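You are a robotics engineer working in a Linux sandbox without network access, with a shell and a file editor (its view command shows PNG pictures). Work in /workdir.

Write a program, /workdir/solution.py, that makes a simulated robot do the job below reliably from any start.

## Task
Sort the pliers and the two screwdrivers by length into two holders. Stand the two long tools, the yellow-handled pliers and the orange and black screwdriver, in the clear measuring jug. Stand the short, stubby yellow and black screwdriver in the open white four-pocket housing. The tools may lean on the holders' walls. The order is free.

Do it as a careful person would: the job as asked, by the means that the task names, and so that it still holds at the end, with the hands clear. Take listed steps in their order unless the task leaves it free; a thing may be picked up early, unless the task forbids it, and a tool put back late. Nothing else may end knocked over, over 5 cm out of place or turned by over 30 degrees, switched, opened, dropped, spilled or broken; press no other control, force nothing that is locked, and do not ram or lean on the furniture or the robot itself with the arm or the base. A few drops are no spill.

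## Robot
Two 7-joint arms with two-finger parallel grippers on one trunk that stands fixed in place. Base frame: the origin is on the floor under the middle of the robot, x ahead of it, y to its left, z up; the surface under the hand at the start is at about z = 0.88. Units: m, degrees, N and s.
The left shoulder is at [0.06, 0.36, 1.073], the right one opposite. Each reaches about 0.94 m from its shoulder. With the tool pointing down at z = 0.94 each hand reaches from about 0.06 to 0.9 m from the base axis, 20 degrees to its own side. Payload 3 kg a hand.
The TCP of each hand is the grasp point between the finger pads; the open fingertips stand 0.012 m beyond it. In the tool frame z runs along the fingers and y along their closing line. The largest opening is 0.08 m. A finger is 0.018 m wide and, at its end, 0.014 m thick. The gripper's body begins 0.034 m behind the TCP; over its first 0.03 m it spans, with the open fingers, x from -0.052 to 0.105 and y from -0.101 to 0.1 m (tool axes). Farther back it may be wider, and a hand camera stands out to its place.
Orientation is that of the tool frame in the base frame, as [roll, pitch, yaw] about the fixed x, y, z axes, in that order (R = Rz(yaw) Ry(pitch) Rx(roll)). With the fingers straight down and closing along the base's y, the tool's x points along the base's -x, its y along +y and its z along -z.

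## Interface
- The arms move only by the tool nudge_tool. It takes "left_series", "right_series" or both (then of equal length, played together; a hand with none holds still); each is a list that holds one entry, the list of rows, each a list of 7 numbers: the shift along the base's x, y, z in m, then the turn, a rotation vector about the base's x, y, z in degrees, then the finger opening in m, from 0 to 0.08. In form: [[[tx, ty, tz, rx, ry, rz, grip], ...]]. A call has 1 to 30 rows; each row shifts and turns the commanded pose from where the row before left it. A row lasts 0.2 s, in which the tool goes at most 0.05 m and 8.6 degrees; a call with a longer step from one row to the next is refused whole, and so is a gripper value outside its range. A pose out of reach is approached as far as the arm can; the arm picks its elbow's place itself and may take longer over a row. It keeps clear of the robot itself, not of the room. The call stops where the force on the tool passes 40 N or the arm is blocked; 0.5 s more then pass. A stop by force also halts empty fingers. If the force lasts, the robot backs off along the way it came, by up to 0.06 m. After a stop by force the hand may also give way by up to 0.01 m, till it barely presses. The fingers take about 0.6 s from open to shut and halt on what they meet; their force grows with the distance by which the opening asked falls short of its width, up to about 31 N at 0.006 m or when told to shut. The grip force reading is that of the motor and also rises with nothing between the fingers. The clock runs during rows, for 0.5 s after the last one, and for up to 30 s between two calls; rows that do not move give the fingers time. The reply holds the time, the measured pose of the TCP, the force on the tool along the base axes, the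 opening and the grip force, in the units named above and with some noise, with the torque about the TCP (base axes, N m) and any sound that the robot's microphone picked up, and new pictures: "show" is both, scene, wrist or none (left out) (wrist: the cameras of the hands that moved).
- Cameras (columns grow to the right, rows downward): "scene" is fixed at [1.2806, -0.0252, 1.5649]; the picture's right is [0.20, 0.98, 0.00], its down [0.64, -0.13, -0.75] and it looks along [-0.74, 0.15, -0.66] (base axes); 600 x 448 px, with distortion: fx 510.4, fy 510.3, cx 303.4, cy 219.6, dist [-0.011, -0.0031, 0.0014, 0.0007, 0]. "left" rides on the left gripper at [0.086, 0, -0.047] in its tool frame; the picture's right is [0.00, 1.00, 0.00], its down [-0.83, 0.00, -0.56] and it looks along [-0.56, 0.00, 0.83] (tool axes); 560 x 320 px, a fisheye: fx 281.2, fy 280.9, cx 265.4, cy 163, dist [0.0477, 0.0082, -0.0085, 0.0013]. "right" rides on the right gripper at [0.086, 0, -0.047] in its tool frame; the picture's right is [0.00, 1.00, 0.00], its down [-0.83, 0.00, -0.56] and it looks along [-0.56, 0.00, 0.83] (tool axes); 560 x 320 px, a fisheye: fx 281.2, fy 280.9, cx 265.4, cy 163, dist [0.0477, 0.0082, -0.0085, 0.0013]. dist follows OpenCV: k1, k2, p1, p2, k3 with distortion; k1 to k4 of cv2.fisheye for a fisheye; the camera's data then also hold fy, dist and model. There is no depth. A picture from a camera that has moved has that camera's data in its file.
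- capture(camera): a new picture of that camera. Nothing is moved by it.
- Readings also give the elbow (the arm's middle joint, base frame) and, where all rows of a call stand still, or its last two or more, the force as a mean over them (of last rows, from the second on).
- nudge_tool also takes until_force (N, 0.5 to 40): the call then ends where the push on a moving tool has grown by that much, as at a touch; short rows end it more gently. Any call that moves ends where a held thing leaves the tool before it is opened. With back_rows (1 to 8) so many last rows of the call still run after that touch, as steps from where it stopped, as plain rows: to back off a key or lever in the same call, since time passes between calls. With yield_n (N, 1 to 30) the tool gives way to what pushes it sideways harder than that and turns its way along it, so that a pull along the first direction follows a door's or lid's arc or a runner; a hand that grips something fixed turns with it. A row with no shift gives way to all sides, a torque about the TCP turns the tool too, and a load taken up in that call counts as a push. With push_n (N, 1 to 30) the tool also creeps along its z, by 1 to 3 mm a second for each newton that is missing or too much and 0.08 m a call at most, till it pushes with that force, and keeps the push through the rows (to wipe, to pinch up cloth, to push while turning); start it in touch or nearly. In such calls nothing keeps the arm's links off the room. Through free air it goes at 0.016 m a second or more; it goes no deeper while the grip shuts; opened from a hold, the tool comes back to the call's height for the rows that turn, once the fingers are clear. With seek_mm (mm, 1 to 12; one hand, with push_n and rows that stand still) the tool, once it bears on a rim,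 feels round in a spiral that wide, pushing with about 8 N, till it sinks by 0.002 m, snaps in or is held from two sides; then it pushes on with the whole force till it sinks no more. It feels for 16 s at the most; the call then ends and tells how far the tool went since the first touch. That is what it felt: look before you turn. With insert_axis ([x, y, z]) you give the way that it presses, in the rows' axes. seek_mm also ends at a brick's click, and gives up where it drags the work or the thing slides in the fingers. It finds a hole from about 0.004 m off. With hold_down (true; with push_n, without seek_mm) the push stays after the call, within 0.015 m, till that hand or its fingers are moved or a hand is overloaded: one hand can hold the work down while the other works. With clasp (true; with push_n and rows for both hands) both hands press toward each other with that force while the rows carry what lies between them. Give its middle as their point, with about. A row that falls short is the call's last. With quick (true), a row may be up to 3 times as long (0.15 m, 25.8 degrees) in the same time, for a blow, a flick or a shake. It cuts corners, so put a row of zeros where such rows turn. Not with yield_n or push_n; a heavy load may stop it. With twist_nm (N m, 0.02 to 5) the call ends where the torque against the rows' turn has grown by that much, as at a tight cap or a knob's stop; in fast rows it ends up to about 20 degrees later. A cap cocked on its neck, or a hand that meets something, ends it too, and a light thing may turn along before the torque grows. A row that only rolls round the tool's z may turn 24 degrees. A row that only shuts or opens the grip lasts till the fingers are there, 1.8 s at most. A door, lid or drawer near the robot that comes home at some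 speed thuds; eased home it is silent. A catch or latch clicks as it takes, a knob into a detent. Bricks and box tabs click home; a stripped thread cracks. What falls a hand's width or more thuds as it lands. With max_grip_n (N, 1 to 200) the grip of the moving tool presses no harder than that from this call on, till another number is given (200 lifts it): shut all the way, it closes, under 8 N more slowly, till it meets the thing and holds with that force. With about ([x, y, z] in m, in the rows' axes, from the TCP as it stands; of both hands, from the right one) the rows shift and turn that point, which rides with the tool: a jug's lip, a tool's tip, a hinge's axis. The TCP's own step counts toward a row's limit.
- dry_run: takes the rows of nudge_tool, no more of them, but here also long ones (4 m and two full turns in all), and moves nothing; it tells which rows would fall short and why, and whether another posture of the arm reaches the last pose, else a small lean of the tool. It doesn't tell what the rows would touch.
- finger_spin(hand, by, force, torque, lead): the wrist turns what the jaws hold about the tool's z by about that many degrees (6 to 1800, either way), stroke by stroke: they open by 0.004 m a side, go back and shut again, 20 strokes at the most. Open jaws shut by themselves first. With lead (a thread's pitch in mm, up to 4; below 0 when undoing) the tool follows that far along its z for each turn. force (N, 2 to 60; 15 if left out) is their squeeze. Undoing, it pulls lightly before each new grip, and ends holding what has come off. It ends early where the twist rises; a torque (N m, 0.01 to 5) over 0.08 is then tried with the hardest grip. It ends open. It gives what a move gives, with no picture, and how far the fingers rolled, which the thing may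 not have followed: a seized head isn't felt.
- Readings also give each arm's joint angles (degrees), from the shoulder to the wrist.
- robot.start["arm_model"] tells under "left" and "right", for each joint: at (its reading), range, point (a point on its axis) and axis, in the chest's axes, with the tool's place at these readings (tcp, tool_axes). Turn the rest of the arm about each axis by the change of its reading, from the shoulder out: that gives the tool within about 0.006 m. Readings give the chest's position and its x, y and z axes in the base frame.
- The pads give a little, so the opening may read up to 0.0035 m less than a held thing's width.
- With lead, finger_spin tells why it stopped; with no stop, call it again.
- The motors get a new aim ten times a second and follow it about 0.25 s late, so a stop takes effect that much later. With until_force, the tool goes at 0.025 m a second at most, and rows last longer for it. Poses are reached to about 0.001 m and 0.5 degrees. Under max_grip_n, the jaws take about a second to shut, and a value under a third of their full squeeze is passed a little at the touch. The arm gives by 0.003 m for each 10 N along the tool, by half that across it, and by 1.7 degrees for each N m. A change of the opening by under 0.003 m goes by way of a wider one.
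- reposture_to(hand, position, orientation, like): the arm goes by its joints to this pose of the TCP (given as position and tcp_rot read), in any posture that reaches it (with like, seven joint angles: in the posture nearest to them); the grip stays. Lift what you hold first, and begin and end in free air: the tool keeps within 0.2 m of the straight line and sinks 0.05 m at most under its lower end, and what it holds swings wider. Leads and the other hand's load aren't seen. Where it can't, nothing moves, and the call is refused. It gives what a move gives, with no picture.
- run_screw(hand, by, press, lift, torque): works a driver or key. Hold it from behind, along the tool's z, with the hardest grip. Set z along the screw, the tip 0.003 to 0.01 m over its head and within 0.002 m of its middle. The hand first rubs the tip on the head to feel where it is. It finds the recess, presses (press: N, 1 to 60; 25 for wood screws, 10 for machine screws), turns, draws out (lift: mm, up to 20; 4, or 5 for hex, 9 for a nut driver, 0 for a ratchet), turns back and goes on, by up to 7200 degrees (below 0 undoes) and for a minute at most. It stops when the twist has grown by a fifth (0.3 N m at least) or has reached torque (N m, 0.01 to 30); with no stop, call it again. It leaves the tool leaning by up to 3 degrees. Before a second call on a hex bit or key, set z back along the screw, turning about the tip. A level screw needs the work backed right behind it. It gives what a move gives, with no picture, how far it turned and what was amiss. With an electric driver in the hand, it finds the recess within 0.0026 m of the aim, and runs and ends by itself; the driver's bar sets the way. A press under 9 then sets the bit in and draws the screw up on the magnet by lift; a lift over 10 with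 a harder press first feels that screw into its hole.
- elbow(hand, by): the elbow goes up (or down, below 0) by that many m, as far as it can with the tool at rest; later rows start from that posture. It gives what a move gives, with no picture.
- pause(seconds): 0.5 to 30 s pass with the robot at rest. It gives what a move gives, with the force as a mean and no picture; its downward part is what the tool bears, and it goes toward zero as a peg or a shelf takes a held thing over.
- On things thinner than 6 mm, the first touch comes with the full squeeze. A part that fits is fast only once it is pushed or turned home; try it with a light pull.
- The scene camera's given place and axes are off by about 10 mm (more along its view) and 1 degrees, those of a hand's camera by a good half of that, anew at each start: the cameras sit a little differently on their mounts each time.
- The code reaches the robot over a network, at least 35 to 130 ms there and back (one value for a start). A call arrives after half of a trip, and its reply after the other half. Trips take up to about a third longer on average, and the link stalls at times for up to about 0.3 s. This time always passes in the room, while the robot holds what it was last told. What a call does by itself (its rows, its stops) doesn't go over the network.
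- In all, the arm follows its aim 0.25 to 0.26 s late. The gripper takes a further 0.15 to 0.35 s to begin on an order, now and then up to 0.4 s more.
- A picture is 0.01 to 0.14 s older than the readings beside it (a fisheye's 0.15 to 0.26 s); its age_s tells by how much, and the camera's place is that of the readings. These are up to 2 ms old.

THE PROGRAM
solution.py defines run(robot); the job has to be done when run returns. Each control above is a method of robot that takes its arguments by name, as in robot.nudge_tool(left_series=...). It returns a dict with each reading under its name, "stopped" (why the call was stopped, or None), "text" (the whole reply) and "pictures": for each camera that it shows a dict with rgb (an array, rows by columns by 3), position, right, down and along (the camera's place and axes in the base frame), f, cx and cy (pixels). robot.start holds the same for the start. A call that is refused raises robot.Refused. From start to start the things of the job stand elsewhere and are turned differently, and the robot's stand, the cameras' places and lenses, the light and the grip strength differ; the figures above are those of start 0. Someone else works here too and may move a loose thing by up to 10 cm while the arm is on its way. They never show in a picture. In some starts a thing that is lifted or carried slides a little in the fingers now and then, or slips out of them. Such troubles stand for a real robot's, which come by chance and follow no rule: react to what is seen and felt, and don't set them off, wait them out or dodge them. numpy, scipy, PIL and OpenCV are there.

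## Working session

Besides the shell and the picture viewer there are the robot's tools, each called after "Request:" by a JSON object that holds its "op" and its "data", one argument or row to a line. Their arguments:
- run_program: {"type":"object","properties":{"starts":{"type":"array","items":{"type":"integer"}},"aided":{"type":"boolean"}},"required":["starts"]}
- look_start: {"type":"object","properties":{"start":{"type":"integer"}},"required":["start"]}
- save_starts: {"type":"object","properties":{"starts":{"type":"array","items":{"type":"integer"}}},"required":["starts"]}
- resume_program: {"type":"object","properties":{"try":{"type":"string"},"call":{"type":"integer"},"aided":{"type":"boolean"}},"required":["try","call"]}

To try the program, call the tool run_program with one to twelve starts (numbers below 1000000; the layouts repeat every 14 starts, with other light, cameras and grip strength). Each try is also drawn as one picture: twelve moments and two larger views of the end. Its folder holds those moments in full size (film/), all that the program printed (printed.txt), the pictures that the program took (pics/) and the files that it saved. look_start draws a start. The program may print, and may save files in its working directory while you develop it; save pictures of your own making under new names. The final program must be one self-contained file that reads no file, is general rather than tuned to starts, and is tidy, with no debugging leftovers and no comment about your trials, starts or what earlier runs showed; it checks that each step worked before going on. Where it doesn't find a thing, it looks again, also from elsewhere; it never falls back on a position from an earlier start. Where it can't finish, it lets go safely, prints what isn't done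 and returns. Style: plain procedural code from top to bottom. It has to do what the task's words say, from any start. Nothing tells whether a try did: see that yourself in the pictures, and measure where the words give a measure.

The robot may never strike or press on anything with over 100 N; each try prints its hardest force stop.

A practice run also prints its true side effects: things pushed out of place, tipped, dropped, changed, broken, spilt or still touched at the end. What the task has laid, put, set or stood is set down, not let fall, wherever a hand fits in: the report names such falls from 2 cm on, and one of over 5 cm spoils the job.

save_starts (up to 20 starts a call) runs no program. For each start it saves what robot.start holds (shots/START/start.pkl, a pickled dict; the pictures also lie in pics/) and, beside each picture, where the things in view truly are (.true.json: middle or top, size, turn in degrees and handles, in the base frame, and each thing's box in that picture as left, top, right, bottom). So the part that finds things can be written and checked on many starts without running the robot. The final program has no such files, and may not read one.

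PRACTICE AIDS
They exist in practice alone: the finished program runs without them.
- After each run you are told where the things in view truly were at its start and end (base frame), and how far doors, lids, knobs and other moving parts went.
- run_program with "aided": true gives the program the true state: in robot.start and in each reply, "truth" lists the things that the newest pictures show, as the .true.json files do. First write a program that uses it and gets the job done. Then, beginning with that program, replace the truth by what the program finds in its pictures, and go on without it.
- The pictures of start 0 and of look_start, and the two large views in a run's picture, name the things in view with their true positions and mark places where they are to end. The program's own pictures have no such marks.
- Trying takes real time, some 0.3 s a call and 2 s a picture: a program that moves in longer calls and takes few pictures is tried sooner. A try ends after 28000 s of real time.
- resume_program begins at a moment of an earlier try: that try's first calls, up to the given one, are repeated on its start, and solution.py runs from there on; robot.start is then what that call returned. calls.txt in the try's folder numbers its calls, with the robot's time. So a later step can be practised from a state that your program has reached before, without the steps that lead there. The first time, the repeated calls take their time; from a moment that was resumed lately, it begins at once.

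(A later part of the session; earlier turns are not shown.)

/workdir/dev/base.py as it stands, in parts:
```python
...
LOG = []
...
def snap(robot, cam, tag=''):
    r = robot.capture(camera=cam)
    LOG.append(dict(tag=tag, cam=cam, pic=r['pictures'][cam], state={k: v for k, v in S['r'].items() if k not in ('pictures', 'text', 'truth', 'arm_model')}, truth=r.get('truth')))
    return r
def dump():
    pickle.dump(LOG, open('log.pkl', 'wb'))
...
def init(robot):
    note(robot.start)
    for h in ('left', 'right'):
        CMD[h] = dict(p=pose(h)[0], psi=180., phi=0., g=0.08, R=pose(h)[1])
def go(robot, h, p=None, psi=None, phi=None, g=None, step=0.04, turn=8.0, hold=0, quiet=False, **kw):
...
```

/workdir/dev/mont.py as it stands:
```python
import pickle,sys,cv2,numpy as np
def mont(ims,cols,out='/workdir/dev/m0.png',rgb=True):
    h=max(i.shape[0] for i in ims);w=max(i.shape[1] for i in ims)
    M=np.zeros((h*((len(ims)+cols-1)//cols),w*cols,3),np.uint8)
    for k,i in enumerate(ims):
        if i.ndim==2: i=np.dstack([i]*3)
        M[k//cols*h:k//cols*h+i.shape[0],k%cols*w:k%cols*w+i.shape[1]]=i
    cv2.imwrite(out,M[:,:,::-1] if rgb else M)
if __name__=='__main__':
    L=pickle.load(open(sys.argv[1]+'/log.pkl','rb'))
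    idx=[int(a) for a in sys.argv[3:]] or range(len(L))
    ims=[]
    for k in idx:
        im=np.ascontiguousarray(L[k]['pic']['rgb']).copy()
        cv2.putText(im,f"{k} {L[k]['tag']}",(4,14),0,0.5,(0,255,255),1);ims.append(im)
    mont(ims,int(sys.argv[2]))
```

View /workdir/dev/m0.png

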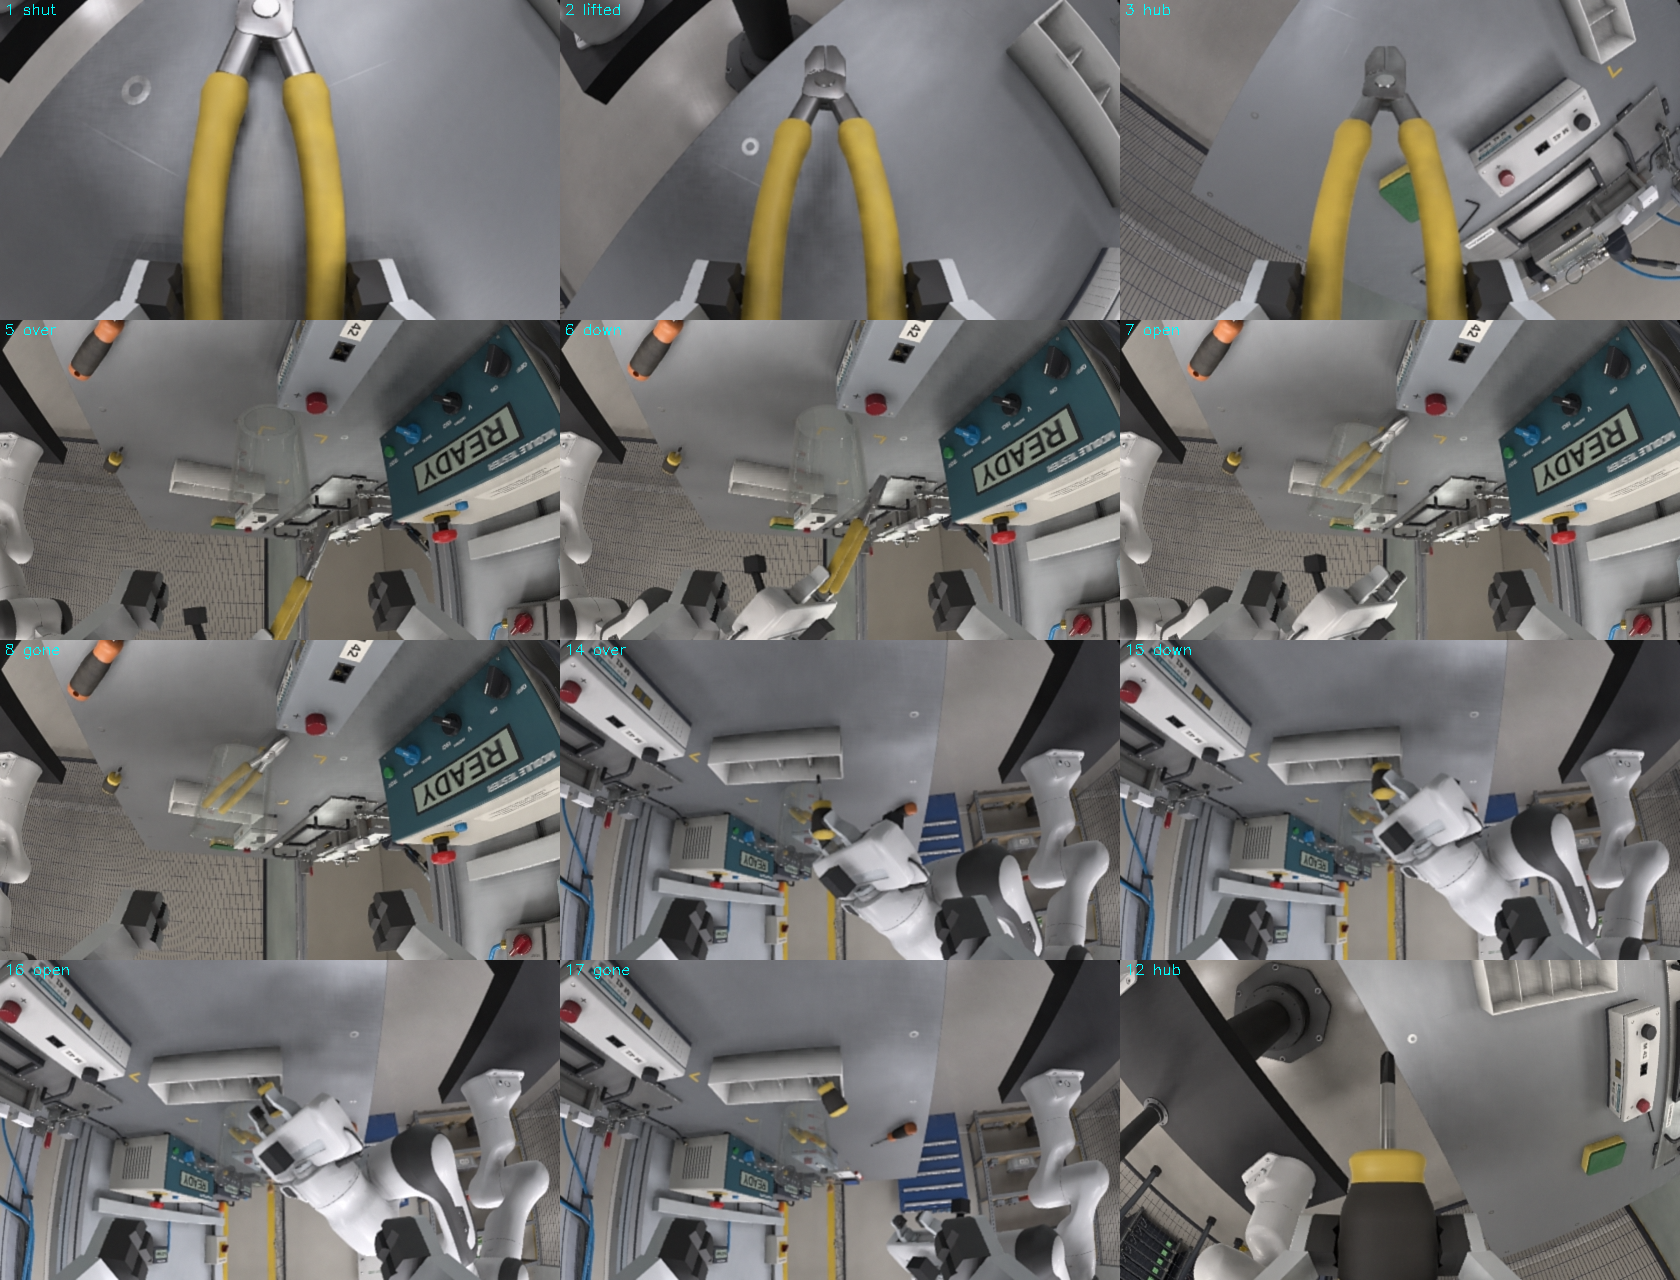

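```bash
cd /workdir; mkdir -p src
cat > dev/e4.py <<'E'
def run(robot):
    init(robot)
    for c in ('scene', 'left', 'right'):
        LOG.append(dict(tag='start', cam=c, pic=robot.start['pictures'][c], truth=robot.start['truth']))
    VIEWS = [(0.50, 0.08, 1.20, 0, 20), (0.68, 0.06, 1.18, 50, -5), (0.80, 0.20, 1.18, 0, -25), (0.66, 0.36, 1.20, -75, 10), (0.48, 0.40, 1.22, 0, 20)]
    for h, s in (('left', 1), ('right', -1)):
        go(robot, h, [0.45, s * 0.42, 1.22], 180, 0, quiet=True)
    for h, s in (('left', 1), ('right', -1)):
        for x, y, z, a, b in VIEWS:
            go(robot, h, [x, s * y, z], 180 + s * a, b, hold=1, quiet=True)
            snap(robot, h, 'survey')
    snap(robot, 'scene', 'survey')
    dump()
E
cat dev/base.py dev/e4.py > solution.py
```

```text
(no output)
```

Request:
{"op": "run_program", "data": {
  "starts": [3],
  "aided": true
}}

```text
start 3: the program ran to its end; ended at 33 s after 23 calls; force stops 0; side effects: none; picture: runs/006_start3/film.png
truly, at the start (base frame, m): pliers middle [0.666, -0.25, 0.888], turned 145.0 degrees; jug top [0.936, 0.188, 0.884], turned 154.0 degrees; cross screwdriver middle [0.674, 0.38, 0.895], turned -10.0 degrees; stubby screwdriver middle [0.644, 0.157, 0.896], turned 19.0 degrees; knurled terminal nut middle [0.915, -0.14, 0.946], turned -94.0 degrees; knurled terminal nut middle [0.905, -0.279, 0.946], turned -94.0 degrees; knurled terminal nut middle [0.854, 0.35, 0.946], turned -87.0 degrees; battery module middle [0.91, -0.21, 0.913], turned -94.0 degrees; knurled terminal nut middle [0.846, 0.49, 0.946], turned -87.0 degrees; module housing middle [0.829, 0.032, 0.905], turned 177.0 degrees; battery module middle [0.85, 0.42, 0.913], turned -87.0 degrees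; sponge middle [0.85, -0.425, 0.896]; measuring jug middle [0.923, 0.195, 0.952], turned 154.0 degrees
truly, at the end (base frame, m): pliers middle [0.666, -0.25, 0.888], turned 145.0 degrees; jug top [0.936, 0.188, 0.884], turned 154.0 degrees; cross screwdriver middle [0.674, 0.38, 0.895], turned -10.0 degrees; stubby screwdriver middle [0.644, 0.157, 0.896], turned 19.0 degrees
truly, parts that move: emergency stop button slides from 0 (shut) to 8 (open) mm: 0 at the start, 0 to 0 on the way, 0 at the end; reset button slides from 0 (shut) to 3 (open) mm: -0 at the start, -0 to -0 on the way, -0 at the end; test button slides from 0 (shut) to 3 (open) mm: -0 at the start, -0 to -0 on the way, -0 at the end; probe switch turns from 0 (shut) to 90 (open) degrees: 0 at the start, 0 to 0 on the way, 0 at the end; test range dial turns from 0 (shut) to 90 (open) degrees: 0 at the start, 0 to 0 on the way, 0 at the end
```

```bash
cd /workdir; python3 dev/mont.py runs/006_start3 3 3 4 5 6 7 8 9 10 11
```

```text
(no output)
```

View /workdir/dev/m0.png

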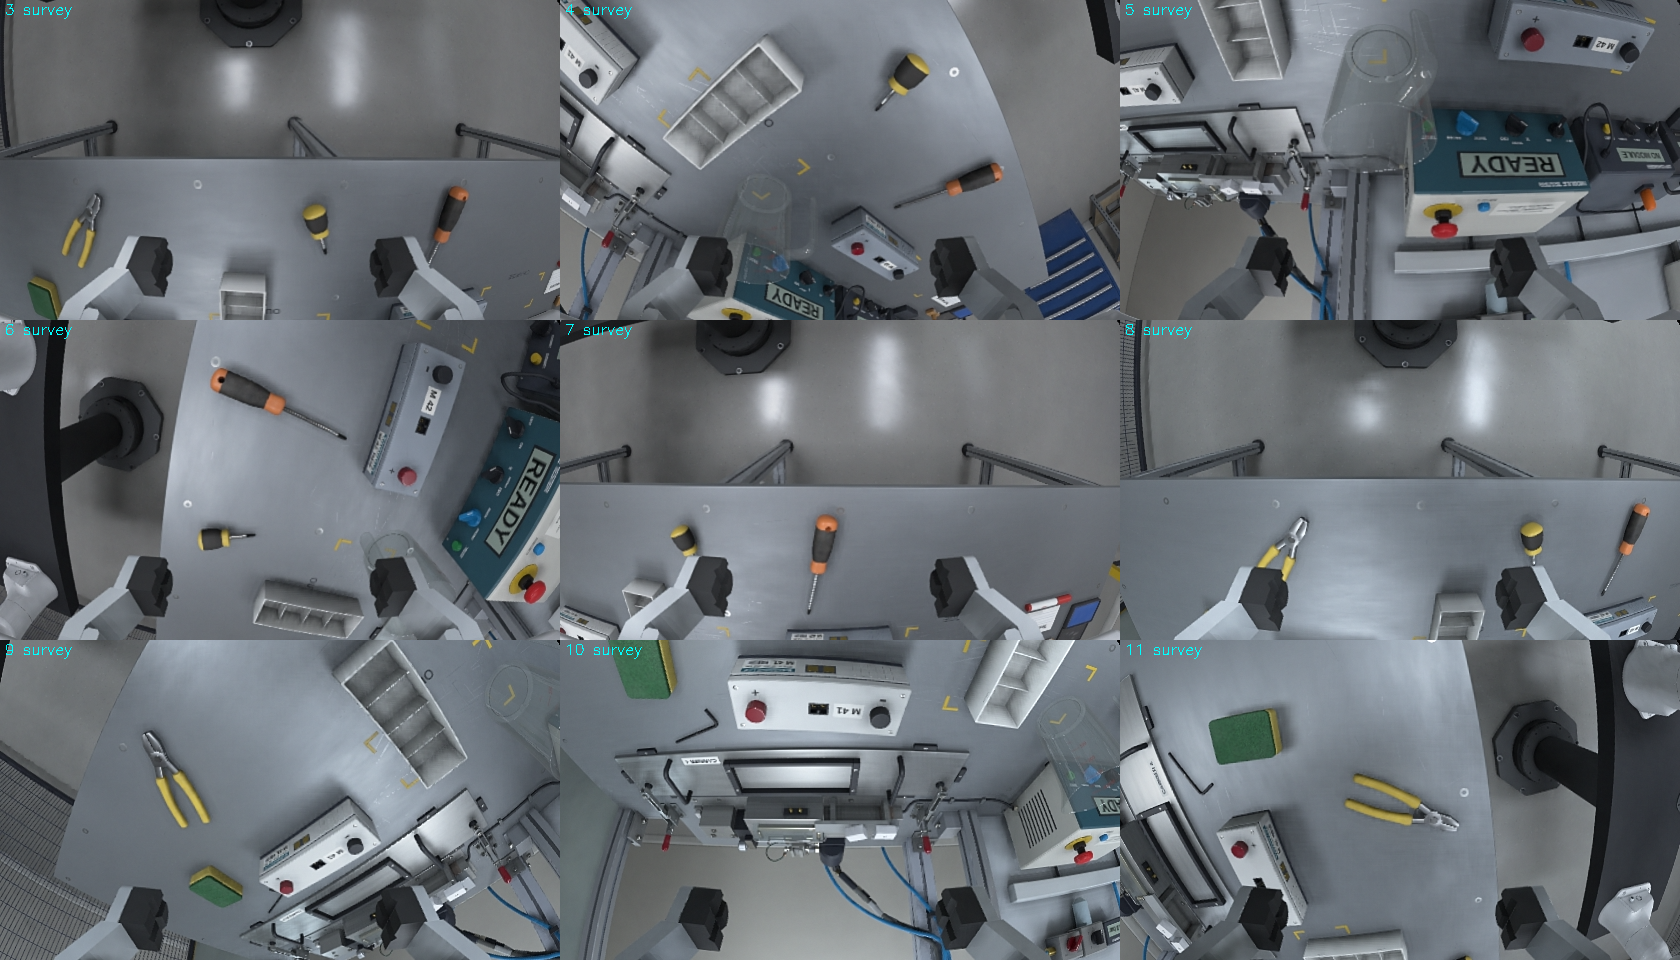

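```bash
cd /workdir; sed -i 's/^    VIEWS = .*/    VIEWS = [(0.56, 0.10, 1.20, 0, 0), (0.68, 0.02, 1.18, 50, 5), (0.76, 0.20, 1.18, 0, -5), (0.68, 0.22, 1.18, -85, 15), (0.64, 0.38, 1.20, 80, 25), (0.45, 0.42, 1.22, 0, 0)]/' dev/e4.py; cat dev/base.py dev/e4.py > solution.py
```

```text
(no output)
```

Request:
{"op": "run_program", "data": {
  "starts": [20,21,22,23,24,25,26,27,28,29,30,31],
  "aided": true
}}

```text
start 20: the program ran to its end; ended at 43 s after 27 calls; force stops 0; side effects: none; picture: runs/007_start20/film.png
truly, at the start (base frame, m): pliers middle [0.578, -0.327, 0.888], turned 132.0 degrees; jug top [0.79, 0.108, 0.884], turned -42.0 degrees; cross screwdriver middle [0.58, 0.28, 0.895], turned 53.0 degrees; stubby screwdriver middle [0.512, -0.059, 0.896], turned 63.0 degrees; housing top [0.731, -0.113, 0.884], turned 170.0 degrees; module housing middle [0.731, -0.113, 0.905], turned 170.0 degrees; knurled terminal nut middle [0.804, 0.25, 0.946], turned -87.0 degrees; measuring jug middle [0.801, 0.098, 0.952], turned -42.0 degrees; knurled terminal nut middle [0.865, -0.24, 0.946], turned -94.0 degrees; battery module middle [0.8, 0.32, 0.913], turned -87.0 degrees; knurled terminal nut middle [0.796, 0.39, 0.946], turned -87.0 degrees; knurled terminal nut middle [0.855, -0.38, 0.946], turned -94.0 degrees; battery module middle [0.86, -0.31, 0.913], turned -94.0 degrees
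truly, at the end (base frame, m): pliers middle [0.578, -0.327, 0.888], turned 132.0 degrees; jug top [0.79, 0.108, 0.884], turned -42.0 degrees; cross screwdriver middle [0.58, 0.28, 0.895], turned 53.0 degrees; stubby screwdriver middle [0.512, -0.059, 0.896], turned 63.0 degrees; housing top [0.731, -0.113, 0.884], turned 170.0 degrees; knurled terminal nut middle [0.796, 0.39, 0.946], turned -87.0 degrees
truly, parts that move: emergency stop button slides from 0 (shut) to 8 (open) mm: 0 at the start, 0 to 0 on the way, 0 at the end; test button slides from 0 (shut) to 3 (open) mm: -0 at the start, -0 to -0 on the way, -0 at the end; reset button slides from 0 (shut) to 3 (open) mm: -0 at the start, -0 to -0 on the way, -0 at the end; probe switch turns from 0 (shut) to 90 (open) degrees: 0 at the start, 0 to 0 on the way, 0 at the end; test range dial turns from 0 (shut) to 90 (open) degrees: 0 at the start, 0 to 0 on the way, 0 at the end; tester power switch turns from 0 (shut) to 90 (open) degrees: 90 at the start, 90 to 90 on the way, 90 at the end

start 21: the program ran to its end; ended at 42 s after 27 calls; force stops 0; side effects: none; picture: runs/007_start21/film.png
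truly, at the start (base frame, m): pliers middle [0.648, -0.255, 0.888], turned 138.0 degrees; jug top [0.778, 0.143, 0.884], turned -113.0 degrees; cross screwdriver middle [0.598, 0.326, 0.895], turned -102.0 degrees; stubby screwdriver middle [0.482, 0.088, 0.896], turned 111.0 degrees; housing top [0.811, -0.057, 0.884], turned 11.0 degrees; knurled terminal nut middle [0.815, -0.19, 0.946], turned -94.0 degrees; knurled terminal nut middle [0.805, -0.33, 0.946], turned -94.0 degrees; battery module middle [0.81, -0.26, 0.913], turned -94.0 degrees; module housing middle [0.811, -0.057, 0.905], turned 11.0 degrees; sponge middle [0.75, -0.475, 0.896]; knurled terminal nut middle [0.754, 0.3, 0.946], turned -87.0 degrees; measuring jug middle [0.772, 0.13, 0.952], turned -113.0 degrees; battery module middle [0.75, 0.37, 0.913], turned -87.0 degrees; knurled terminal nut middle [0.746, 0.44, 0.946], turned -87.0 degrees; hex key middle [0.88, -0.46, 0.882], turned 110.0 degrees
truly, at the end (base frame, m): pliers middle [0.648, -0.255, 0.888], turned 138.0 degrees; jug top [0.778, 0.143, 0.884], turned -113.0 degrees; cross screwdriver middle [0.598, 0.326, 0.895], turned -102.0 degrees; stubby screwdriver middle [0.482, 0.088, 0.896], turned 111.0 degrees; housing top [0.811, -0.057, 0.884], turned 11.0 degrees; knurled terminal nut middle [0.746, 0.44, 0.946], turned -87.0 degrees; knurled terminal nut middle [0.754, 0.3, 0.946], turned -87.0 degrees; battery module middle [0.75, 0.37, 0.913], turned -87.0 degrees; sponge middle [0.75, -0.475, 0.896]
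truly, parts that move: emergency stop button slides from 0 (shut) to 8 (open) mm: 0 at the start, 0 to 0 on the way, 0 at the end; test button slides from 0 (shut) to 3 (open) mm: -0 at the start, -0 to -0 on the way, -0 at the end; reset button slides from 0 (shut) to 3 (open) mm: -0 at the start, -0 to -0 on the way, -0 at the end; probe switch turns from 0 (shut) to 90 (open) degrees: 0 at the start, 0 to 0 on the way, 0 at the end; test range dial turns from 0 (shut) to 90 (open) degrees: 0 at the start, 0 to 0 on the way, 0 at the end; tester power switch turns from 0 (shut) to 90 (open) degrees: 90 at the start, 90 to 90 on the way, 90 at the end; charge start button slides from 0 (shut) to 3 (open) mm: -0 at the start, -0 to -0 on the way, -0 at the end

start 22: the program ran to its end; ended at 40 s after 27 calls; force stops 0; side effects: none; picture: runs/007_start22/film.png
truly, at the start (base frame, m): pliers middle [0.66, -0.362, 0.888], turned -134.0 degrees; jug top [0.72, 0.092, 0.884], turned 107.0 degrees; cross screwdriver middle [0.57, 0.288, 0.895], turned 0.0 degrees; stubby screwdriver middle [0.566, -0.013, 0.896], turned -150.0 degrees; housing top [0.847, -0.108, 0.884], turned -14.0 degrees; measuring jug middle [0.716, 0.106, 0.952], turned 107.0 degrees; knurled terminal nut middle [0.804, 0.25, 0.946], turned -87.0 degrees; knurled terminal nut middle [0.855, -0.38, 0.946], turned -94.0 degrees; knurled terminal nut middle [0.865, -0.24, 0.946], turned -94.0 degrees; battery module middle [0.86, -0.31, 0.913], turned -94.0 degrees; battery module middle [0.8, 0.32, 0.913], turned -87.0 degrees; knurled terminal nut middle [0.796, 0.39, 0.946], turned -87.0 degrees; sponge middle [0.8, -0.525, 0.896]; module housing middle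 [0.847, -0.108, 0.905], turned -14.0 degrees
truly, at the end (base frame, m): pliers middle [0.66, -0.362, 0.888], turned -134.0 degrees; jug top [0.72, 0.092, 0.884], turned 107.0 degrees; cross screwdriver middle [0.57, 0.288, 0.895], turned 0.0 degrees; stubby screwdriver middle [0.566, -0.013, 0.896], turned -150.0 degrees; housing top [0.847, -0.108, 0.884], turned -14.0 degrees; knurled terminal nut middle [0.796, 0.39, 0.946], turned -87.0 degrees
truly, parts that move: emergency stop button slides from 0 (shut) to 8 (open) mm: 0 at the start, 0 to 0 on the way, 0 at the end; test button slides from 0 (shut) to 3 (open) mm: -0 at the start, -0 to -0 on the way, -0 at the end; reset button slides from 0 (shut) to 3 (open) mm: -0 at the start, -0 to -0 on the way, -0 at the end; probe switch turns from 0 (shut) to 90 (open) degrees: 0 at the start, 0 to 0 on the way, 0 at the end; test range dial turns from 0 (shut) to 90 (open) degrees: 0 at the start, 0 to 0 on the way, 0 at the end; tester power switch turns from 0 (shut) to 90 (open) degrees: 90 at the start, 90 to 90 on the way, 90 at the end; air shut-off valve turns from 0 (shut) to 90 (open) degrees: 90 at the start, 90 to 90 on the way, 90 at the end

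start 23: the program ran to its end; ended at 41 s after 27 calls; force stops 0; side effects: none; picture: runs/007_start23/film.png
truly, at the start (base frame, m): pliers middle [0.602, -0.236, 0.888], turned 7.0 degrees; jug top [0.839, 0.152, 0.884], turned 92.0 degrees; cross screwdriver middle [0.474, 0.242, 0.895], turned 77.0 degrees; stubby screwdriver middle [0.502, -0.07, 0.896], turned 47.0 degrees; housing top [0.739, -0.04, 0.884], turned -152.0 degrees; knurled terminal nut middle [0.754, 0.3, 0.946], turned -87.0 degrees; knurled terminal nut middle [0.815, -0.19, 0.946], turned -94.0 degrees; knurled terminal nut middle [0.805, -0.33, 0.946], turned -94.0 degrees; battery module middle [0.81, -0.26, 0.913], turned -94.0 degrees; measuring jug middle [0.838, 0.167, 0.952], turned 92.0 degrees; module housing middle [0.739, -0.04, 0.905], turned -152.0 degrees; battery module middle [0.75, 0.37, 0.913], turned -87.0 degrees; knurled terminal nut middle [0.746, 0.44, 0.946], turned -87.0 degrees; reset button middle [0.968, 0.287, 1.044], slid to -0.0 (shut 0.0, open 0.003); probe switch middle [0.92, 0.265, 0.93], turned to 0.0 degrees (shut 0.0, open 90.0); sponge middle [0.75, -0.475, 0.896]
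truly, at the end (base frame, m): pliers middle [0.602, -0.236, 0.888], turned 7.0 degrees; jug top [0.839, 0.152, 0.884], turned 92.0 degrees; cross screwdriver middle [0.474, 0.242, 0.895], turned 77.0 degrees; stubby screwdriver middle [0.502, -0.07, 0.896], turned 47.0 degrees; housing top [0.739, -0.04, 0.884], turned -152.0 degrees; knurled terminal nut middle [0.746, 0.44, 0.946], turned -87.0 degrees; knurled terminal nut middle [0.754, 0.3, 0.946], turned -87.0 degrees; battery module middle [0.75, 0.37, 0.913], turned -87.0 degrees; sponge middle [0.75, -0.475, 0.896]
truly, parts that move: reset button slides from 0 (shut) to 3 (open) mm: -0 at the start, -0 to -0 on the way, -0 at the end; probe switch turns from 0 (shut) to 90 (open) degrees: 0 at the start, 0 to 0 on the way, 0 at the end; emergency stop button slides from 0 (shut) to 8 (open) mm: 0 at the start, 0 to 0 on the way, 0 at the end; test button slides from 0 (shut) to 3 (open) mm: -0 at the start, -0 to -0 on the way, -0 at the end; test range dial turns from 0 (shut) to 90 (open) degrees: 0 at the start, 0 to 0 on the way, 0 at the end; tester power switch turns from 0 (shut) to 90 (open) degrees: 90 at the start, 90 to 90 on the way, 90 at the end; charge start button slides from 0 (shut) to 3 (open) mm: -0 at the start, -0 to -0 on the way, -0 at the end

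start 24: the program ran to its end; ended at 43 s after 27 calls; force stops 0; side effects: none; picture: runs/007_start24/film.png
truly, at the start (base frame, m): pliers middle [0.561, -0.112, 0.888], turned -60.0 degrees; jug top [0.641, 0.124, 0.884], turned -84.0 degrees; cross screwdriver middle [0.589, 0.338, 0.895], turned 146.0 degrees; stubby screwdriver middle [0.492, 0.118, 0.896], turned -115.0 degrees; housing top [0.85, 0.072, 0.884], turned -79.0 degrees; measuring jug middle [0.642, 0.109, 0.952], turned -84.0 degrees; knurled terminal nut middle [0.754, 0.3, 0.946], turned -87.0 degrees; knurled terminal nut middle [0.746, 0.44, 0.946], turned -87.0 degrees; battery module middle [0.75, 0.37, 0.913], turned -87.0 degrees
truly, at the end (base frame, m): pliers middle [0.561, -0.112, 0.888], turned -60.0 degrees; jug top [0.641, 0.124, 0.884], turned -84.0 degrees; cross screwdriver middle [0.589, 0.338, 0.895], turned 146.0 degrees; stubby screwdriver middle [0.492, 0.118, 0.896], turned -115.0 degrees; housing top [0.85, 0.072, 0.884], turned -79.0 degrees; knurled terminal nut middle [0.746, 0.44, 0.946], turned -87.0 degrees; knurled terminal nut middle [0.754, 0.3, 0.946], turned -87.0 degrees; battery module middle [0.75, 0.37, 0.913], turned -87.0 degrees; sponge middle [0.75, -0.475, 0.896]; measuring jug middle [0.642, 0.109, 0.952], turned -84.0 degrees
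truly, parts that move: emergency stop button slides from 0 (shut) to 8 (open) mm: 0 at the start, 0 to 0 on the way, 0 at the end; test button slides from 0 (shut) to 3 (open) mm: -0 at the start, -0 to -0 on the way, -0 at the end; reset button slides from 0 (shut) to 3 (open) mm: -0 at the start, -0 to -0 on the way, -0 at the end; probe switch turns from 0 (shut) to 90 (open) degrees: 0 at the start, 0 to 0 on the way, 0 at the end; test range dial turns from 0 (shut) to 90 (open) degrees: 0 at the start, 0 to 0 on the way, 0 at the end; tester power switch turns from 0 (shut) to 90 (open) degrees: 90 at the start, 90 to 90 on the way, 90 at the end; air shut-off valve turns from 0 (shut) to 90 (open) degrees: 90 at the start, 90 to 90 on the way, 90 at the end; charge start button slides from 0 (shut) to 3 (open) mm: -0 at the start, -0 to -0 on the way, -0 at the end

start 25: the program ran to its end; ended at 40 s after 27 calls; force stops 0; side effects: none; picture: runs/007_start25/film.png
truly, at the start (base frame, m): pliers middle [0.613, -0.321, 0.888], turned 7.0 degrees; jug top [0.77, 0.15, 0.884], turned 90.0 degrees; cross screwdriver middle [0.554, 0.278, 0.895], turned 106.0 degrees; stubby screwdriver middle [0.573, -0.026, 0.896], turned 62.0 degrees; housing top [0.745, -0.025, 0.884], turned -156.0 degrees; measuring jug middle [0.77, 0.165, 0.952], turned 90.0 degrees; knurled terminal nut middle [0.804, 0.3, 0.946], turned -87.0 degrees; battery module middle [0.8, 0.37, 0.913], turned -87.0 degrees; knurled terminal nut middle [0.855, -0.33, 0.946], turned -94.0 degrees; knurled terminal nut middle [0.796, 0.44, 0.946], turned -87.0 degrees; knurled terminal nut middle [0.865, -0.19, 0.946], turned -94.0 degrees; battery module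 middle [0.86, -0.26, 0.913], turned -94.0 degrees; sponge middle [0.8, -0.475, 0.896]; module housing middle [0.745, -0.025, 0.905], turned -156.0 degrees
truly, at the end (base frame, m): pliers middle [0.613, -0.321, 0.888], turned 7.0 degrees; jug top [0.77, 0.15, 0.884], turned 90.0 degrees; cross screwdriver middle [0.554, 0.278, 0.895], turned 106.0 degrees; stubby screwdriver middle [0.573, -0.026, 0.896], turned 62.0 degrees; housing top [0.745, -0.025, 0.884], turned -156.0 degrees; knurled terminal nut middle [0.796, 0.44, 0.946], turned -87.0 degrees
truly, parts that move: test button slides from 0 (shut) to 3 (open) mm: -0 at the start, -0 to -0 on the way, -0 at the end; emergency stop button slides from 0 (shut) to 8 (open) mm: 0 at the start, 0 to 0 on the way, 0 at the end; reset button slides from 0 (shut) to 3 (open) mm: -0 at the start, -0 to -0 on the way, -0 at the end; probe switch turns from 0 (shut) to 90 (open) degrees: 0 at the start, 0 to 0 on the way, 0 at the end; test range dial turns from 0 (shut) to 90 (open) degrees: 0 at the start, 0 to 0 on the way, 0 at the end; tester power switch turns from 0 (shut) to 90 (open) degrees: 90 at the start, 90 to 90 on the way, 90 at the end

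start 26: the program ran to its end; ended at 43 s after 27 calls; force stops 0; side effects: none; picture: runs/007_start26/film.png
truly, at the start (base frame, m): pliers middle [0.68, -0.234, 0.888], turned 172.0 degrees; jug top [0.81, 0.178, 0.884], turned 3.0 degrees; cross screwdriver middle [0.549, 0.184, 0.895], turned -148.0 degrees; stubby screwdriver middle [0.59, 0.049, 0.896], turned -41.0 degrees; housing top [0.732, -0.033, 0.884], turned 74.0 degrees; knurled terminal nut middle [0.804, 0.35, 0.946], turned -87.0 degrees; measuring jug middle [0.825, 0.179, 0.952], turned 3.0 degrees; battery module middle [0.8, 0.42, 0.913], turned -87.0 degrees; knurled terminal nut middle [0.796, 0.49, 0.946], turned -87.0 degrees; knurled terminal nut middle [0.855, -0.279, 0.946], turned -94.0 degrees; knurled terminal nut middle [0.865, -0.14, 0.946], turned -94.0 degrees; module housing middle [0.732, -0.033, 0.905], turned 74.0 degrees; battery module middle [0.86, -0.21, 0.913], turned -94.0 degrees; sponge middle [0.8, -0.425, 0.896]; probe switch middle [0.97, 0.315, 0.93], turned to 0.0 degrees (shut 0.0, open 90.0); reset button middle [1.018, 0.337, 1.044], slid to -0.0 (shut 0.0, open 0.003)
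truly, at the end (base frame, m): pliers middle [0.68, -0.234, 0.888], turned 172.0 degrees; jug top [0.81, 0.178, 0.884], turned 3.0 degrees; cross screwdriver middle [0.549, 0.184, 0.895], turned -148.0 degrees; stubby screwdriver middle [0.59, 0.049, 0.896], turned -41.0 degrees; housing top [0.732, -0.033, 0.884], turned 74.0 degrees; knurled terminal nut middle [0.796, 0.49, 0.946], turned -87.0 degrees
truly, parts that move: probe switch turns from 0 (shut) to 90 (open) degrees: 0 at the start, 0 to 0 on the way, 0 at the end; reset button slides from 0 (shut) to 3 (open) mm: -0 at the start, -0 to -0 on the way, -0 at the end; emergency stop button slides from 0 (shut) to 8 (open) mm: 0 at the start, 0 to 0 on the way, 0 at the end; test button slides from 0 (shut) to 3 (open) mm: -0 at the start, -0 to -0 on the way, -0 at the end; test range dial turns from 0 (shut) to 90 (open) degrees: 0 at the start, 0 to 0 on the way, 0 at the end; tester power switch turns from 0 (shut) to 90 (open) degrees: 90 at the start, 90 to 90 on the way, 90 at the end

start 27: the program ran to its end; ended at 41 s after 27 calls; force stops 0; side effects: none; picture: runs/007_start27/film.png
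truly, at the start (base frame, m): pliers middle [0.648, -0.144, 0.888], turned 79.0 degrees; jug top [0.889, 0.148, 0.884], turned -14.0 degrees; cross screwdriver middle [0.646, 0.358, 0.895], turned -101.0 degrees; stubby screwdriver middle [0.604, 0.182, 0.896], turned 48.0 degrees; housing top [0.75, -0.07, 0.884], turned 90.0 degrees; module housing middle [0.75, -0.07, 0.905], turned 90.0 degrees; knurled terminal nut middle [0.865, -0.19, 0.946], turned -94.0 degrees; knurled terminal nut middle [0.804, 0.3, 0.946], turned -87.0 degrees; knurled terminal nut middle [0.796, 0.44, 0.946], turned -87.0 degrees; knurled terminal nut middle [0.855, -0.329, 0.946], turned -94.0 degrees; battery module middle [0.8, 0.37, 0.913], turned -87.0 degrees; battery module middle [0.86, -0.26, 0.913], turned -94.0 degrees
truly, at the end (base frame, m): pliers middle [0.648, -0.144, 0.888], turned 79.0 degrees; jug top [0.889, 0.148, 0.884], turned -14.0 degrees; cross screwdriver middle [0.646, 0.358, 0.895], turned -101.0 degrees; stubby screwdriver middle [0.604, 0.182, 0.896], turned 48.0 degrees; housing top [0.75, -0.07, 0.884], turned 90.0 degrees; knurled terminal nut middle [0.796, 0.44, 0.946], turned -87.0 degrees
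truly, parts that move: test button slides from 0 (shut) to 3 (open) mm: -0 at the start, -0 to -0 on the way, -0 at the end; emergency stop button slides from 0 (shut) to 8 (open) mm: 0 at the start, 0 to 0 on the way, 0 at the end; reset button slides from 0 (shut) to 3 (open) mm: -0 at the start, -0 to -0 on the way, -0 at the end; probe switch turns from 0 (shut) to 90 (open) degrees: 0 at the start, 0 to 0 on the way, 0 at the end; test range dial turns from 0 (shut) to 90 (open) degrees: 0 at the start, 0 to 0 on the way, 0 at the end; tester power switch turns from 0 (shut) to 90 (open) degrees: 90 at the start, 90 to 90 on the way, 90 at the end

start 28: the program ran to its end; ended at 43 s after 27 calls; force stops 0; side effects: none; picture: runs/007_start28/film.png
truly, at the start (base frame, m): pliers middle [0.649, -0.206, 0.888], turned -163.0 degrees; jug top [0.705, 0.215, 0.884], turned -63.0 degrees; cross screwdriver middle [0.639, 0.454, 0.895], turned 136.0 degrees; stubby screwdriver middle [0.529, 0.132, 0.896], turned -35.0 degrees; housing top [0.789, 0.041, 0.884], turned 178.0 degrees; measuring jug middle [0.712, 0.202, 0.952], turned -63.0 degrees; knurled terminal nut middle [0.865, -0.14, 0.946], turned -94.0 degrees; module housing middle [0.789, 0.041, 0.905], turned 178.0 degrees; knurled terminal nut middle [0.855, -0.279, 0.946], turned -94.0 degrees; battery module middle [0.86, -0.21, 0.913], turned -94.0 degrees; knurled terminal nut middle [0.804, 0.35, 0.946], turned -87.0 degrees; battery module middle [0.8, 0.42, 0.913], turned -87.0 degrees; sponge middle [0.8, -0.425, 0.896]; knurled terminal nut middle [0.796, 0.49, 0.946], turned -87.0 degrees
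truly, at the end (base frame, m): pliers middle [0.649, -0.206, 0.888], turned -163.0 degrees; jug top [0.705, 0.215, 0.884], turned -63.0 degrees; cross screwdriver middle [0.639, 0.454, 0.895], turned 136.0 degrees; stubby screwdriver middle [0.529, 0.132, 0.896], turned -35.0 degrees; housing top [0.789, 0.041, 0.884], turned 178.0 degrees; measuring jug middle [0.712, 0.202, 0.952], turned -63.0 degrees; knurled terminal nut middle [0.796, 0.49, 0.946], turned -87.0 degrees
truly, parts that move: emergency stop button slides from 0 (shut) to 8 (open) mm: 0 at the start, 0 to 0 on the way, 0 at the end; reset button slides from 0 (shut) to 3 (open) mm: -0 at the start, -0 to -0 on the way, -0 at the end; test button slides from 0 (shut) to 3 (open) mm: -0 at the start, -0 to -0 on the way, -0 at the end; probe switch turns from 0 (shut) to 90 (open) degrees: 0 at the start, 0 to 0 on the way, 0 at the end; test range dial turns from 0 (shut) to 90 (open) degrees: 0 at the start, 0 to 0 on the way, 0 at the end; tester power switch turns from 0 (shut) to 90 (open) degrees: 90 at the start, 90 to 90 on the way, 90 at the end

start 29: the program ran to its end; ended at 40 s after 27 calls; force stops 0; side effects: none; picture: runs/007_start29/film.png
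truly, at the start (base frame, m): pliers middle [0.565, -0.123, 0.888], turned -110.0 degrees; jug top [0.77, 0.1, 0.884], turned 90.0 degrees; cross screwdriver middle [0.575, 0.291, 0.895], turned -3.0 degrees; stubby screwdriver middle [0.556, 0.12, 0.896], turned -29.0 degrees; housing top [0.742, -0.088, 0.884], turned 127.0 degrees; measuring jug middle [0.77, 0.115, 0.952], turned 90.0 degrees; knurled terminal nut middle [0.804, 0.25, 0.946], turned -87.0 degrees; module housing middle [0.742, -0.088, 0.905], turned 127.0 degrees; knurled terminal nut middle [0.796, 0.39, 0.946], turned -87.0 degrees; battery module middle [0.8, 0.32, 0.913], turned -87.0 degrees
truly, at the end (base frame, m): pliers middle [0.565, -0.123, 0.888], turned -110.0 degrees; jug top [0.77, 0.1, 0.884], turned 90.0 degrees; cross screwdriver middle [0.575, 0.291, 0.895], turned -3.0 degrees; stubby screwdriver middle [0.556, 0.12, 0.896], turned -29.0 degrees; housing top [0.742, -0.088, 0.884], turned 127.0 degrees; knurled terminal nut middle [0.796, 0.39, 0.946], turned -87.0 degrees
truly, parts that move: emergency stop button slides from 0 (shut) to 8 (open) mm: 0 at the start, 0 to 0 on the way, 0 at the end; test button slides from 0 (shut) to 3 (open) mm: -0 at the start, -0 to -0 on the way, -0 at the end; reset button slides from 0 (shut) to 3 (open) mm: -0 at the start, -0 to -0 on the way, -0 at the end; probe switch turns from 0 (shut) to 90 (open) degrees: 0 at the start, 0 to 0 on the way, 0 at the end; test range dial turns from 0 (shut) to 90 (open) degrees: 0 at the start, 0 to 0 on the way, 0 at the end; tester power switch turns from 0 (shut) to 90 (open) degrees: 90 at the start, 90 to 90 on the way, 90 at the end

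start 30: the program ran to its end; ended at 41 s after 27 calls; force stops 0; side effects: none; picture: runs/007_start30/film.png
truly, at the start (base frame, m): pliers middle [0.688, -0.216, 0.888], turned -114.0 degrees; jug top [0.82, 0.1, 0.884], turned 90.0 degrees; cross screwdriver middle [0.61, 0.308, 0.895], turned 104.0 degrees; stubby screwdriver middle [0.663, 0.149, 0.896], turned -17.0 degrees; housing top [0.915, -0.06, 0.884], turned -167.0 degrees; knurled terminal nut middle [0.915, -0.24, 0.946], turned -94.0 degrees; knurled terminal nut middle [0.905, -0.379, 0.946], turned -94.0 degrees; battery module middle [0.91, -0.31, 0.913], turned -94.0 degrees; measuring jug middle [0.82, 0.115, 0.952], turned 90.0 degrees; knurled terminal nut middle [0.854, 0.25, 0.946], turned -87.0 degrees; module housing middle [0.915, -0.06, 0.905], turned -167.0 degrees
truly, at the end (base frame, m): pliers middle [0.688, -0.216, 0.888], turned -114.0 degrees; jug top [0.82, 0.1, 0.884], turned 90.0 degrees; cross screwdriver middle [0.61, 0.308, 0.895], turned 104.0 degrees; stubby screwdriver middle [0.663, 0.149, 0.896], turned -17.0 degrees; housing top [0.915, -0.06, 0.884], turned -167.0 degrees
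truly, parts that move: test button slides from 0 (shut) to 3 (open) mm: -0 at the start, -0 to -0 on the way, -0 at the end; reset button slides from 0 (shut) to 3 (open) mm: -0 at the start, -0 to -0 on the way, -0 at the end; emergency stop button slides from 0 (shut) to 8 (open) mm: 0 at the start, 0 to 0 on the way, 0 at the end; probe switch turns from 0 (shut) to 90 (open) degrees: 0 at the start, 0 to 0 on the way, 0 at the end; test range dial turns from 0 (shut) to 90 (open) degrees: 0 at the start, 0 to 0 on the way, 0 at the end; tester power switch turns from 0 (shut) to 90 (open) degrees: 90 at the start, 90 to 90 on the way, 90 at the end

start 31: the program ran to its end; ended at 42 s after 27 calls; force stops 0; side effects: none; picture: runs/007_start31/film.png
truly, at the start (base frame, m): pliers middle [0.666, -0.25, 0.888], turned 145.0 degrees; jug top [0.936, 0.188, 0.884], turned 154.0 degrees; cross screwdriver middle [0.674, 0.38, 0.895], turned -10.0 degrees; stubby screwdriver middle [0.644, 0.157, 0.896], turned 19.0 degrees; housing top [0.829, 0.032, 0.884], turned 177.0 degrees; knurled terminal nut middle [0.854, 0.35, 0.946], turned -87.0 degrees; battery module middle [0.85, 0.42, 0.913], turned -87.0 degrees; knurled terminal nut middle [0.846, 0.49, 0.946], turned -87.0 degrees; knurled terminal nut middle [0.905, -0.279, 0.946], turned -94.0 degrees; measuring jug middle [0.923, 0.195, 0.952], turned 154.0 degrees; knurled terminal nut middle [0.915, -0.14, 0.946], turned -94.0 degrees; battery module middle [0.91, -0.21, 0.913], turned -94.0 degrees; module housing middle [0.829, 0.032, 0.905], turned 177.0 degrees; sponge middle [0.85, -0.425, 0.896]; probe switch middle [1.02, 0.315, 0.93], turned to 0.0 degrees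 (shut 0.0, open 90.0); test button middle [1.026, 0.257, 0.93], slid to -0.0 (shut 0.0, open 0.003)
truly, at the end (base frame, m): pliers middle [0.666, -0.25, 0.888], turned 145.0 degrees; jug top [0.936, 0.188, 0.884], turned 154.0 degrees; cross screwdriver middle [0.674, 0.38, 0.895], turned -10.0 degrees; stubby screwdriver middle [0.644, 0.157, 0.896], turned 19.0 degrees; housing top [0.829, 0.032, 0.884], turned 177.0 degrees
truly, parts that move: probe switch turns from 0 (shut) to 90 (open) degrees: 0 at the start, 0 to 0 on the way, 0 at the end; test button slides from 0 (shut) to 3 (open) mm: -0 at the start, -0 to -0 on the way, -0 at the end; emergency stop button slides from 0 (shut) to 8 (open) mm: 0 at the start, 0 to 0 on the way, 0 at the end; reset button slides from 0 (shut) to 3 (open) mm: -0 at the start, -0 to -0 on the way, -0 at the end; test range dial turns from 0 (shut) to 90 (open) degrees: 0 at the start, 0 to 0 on the way, 0 at the end
```

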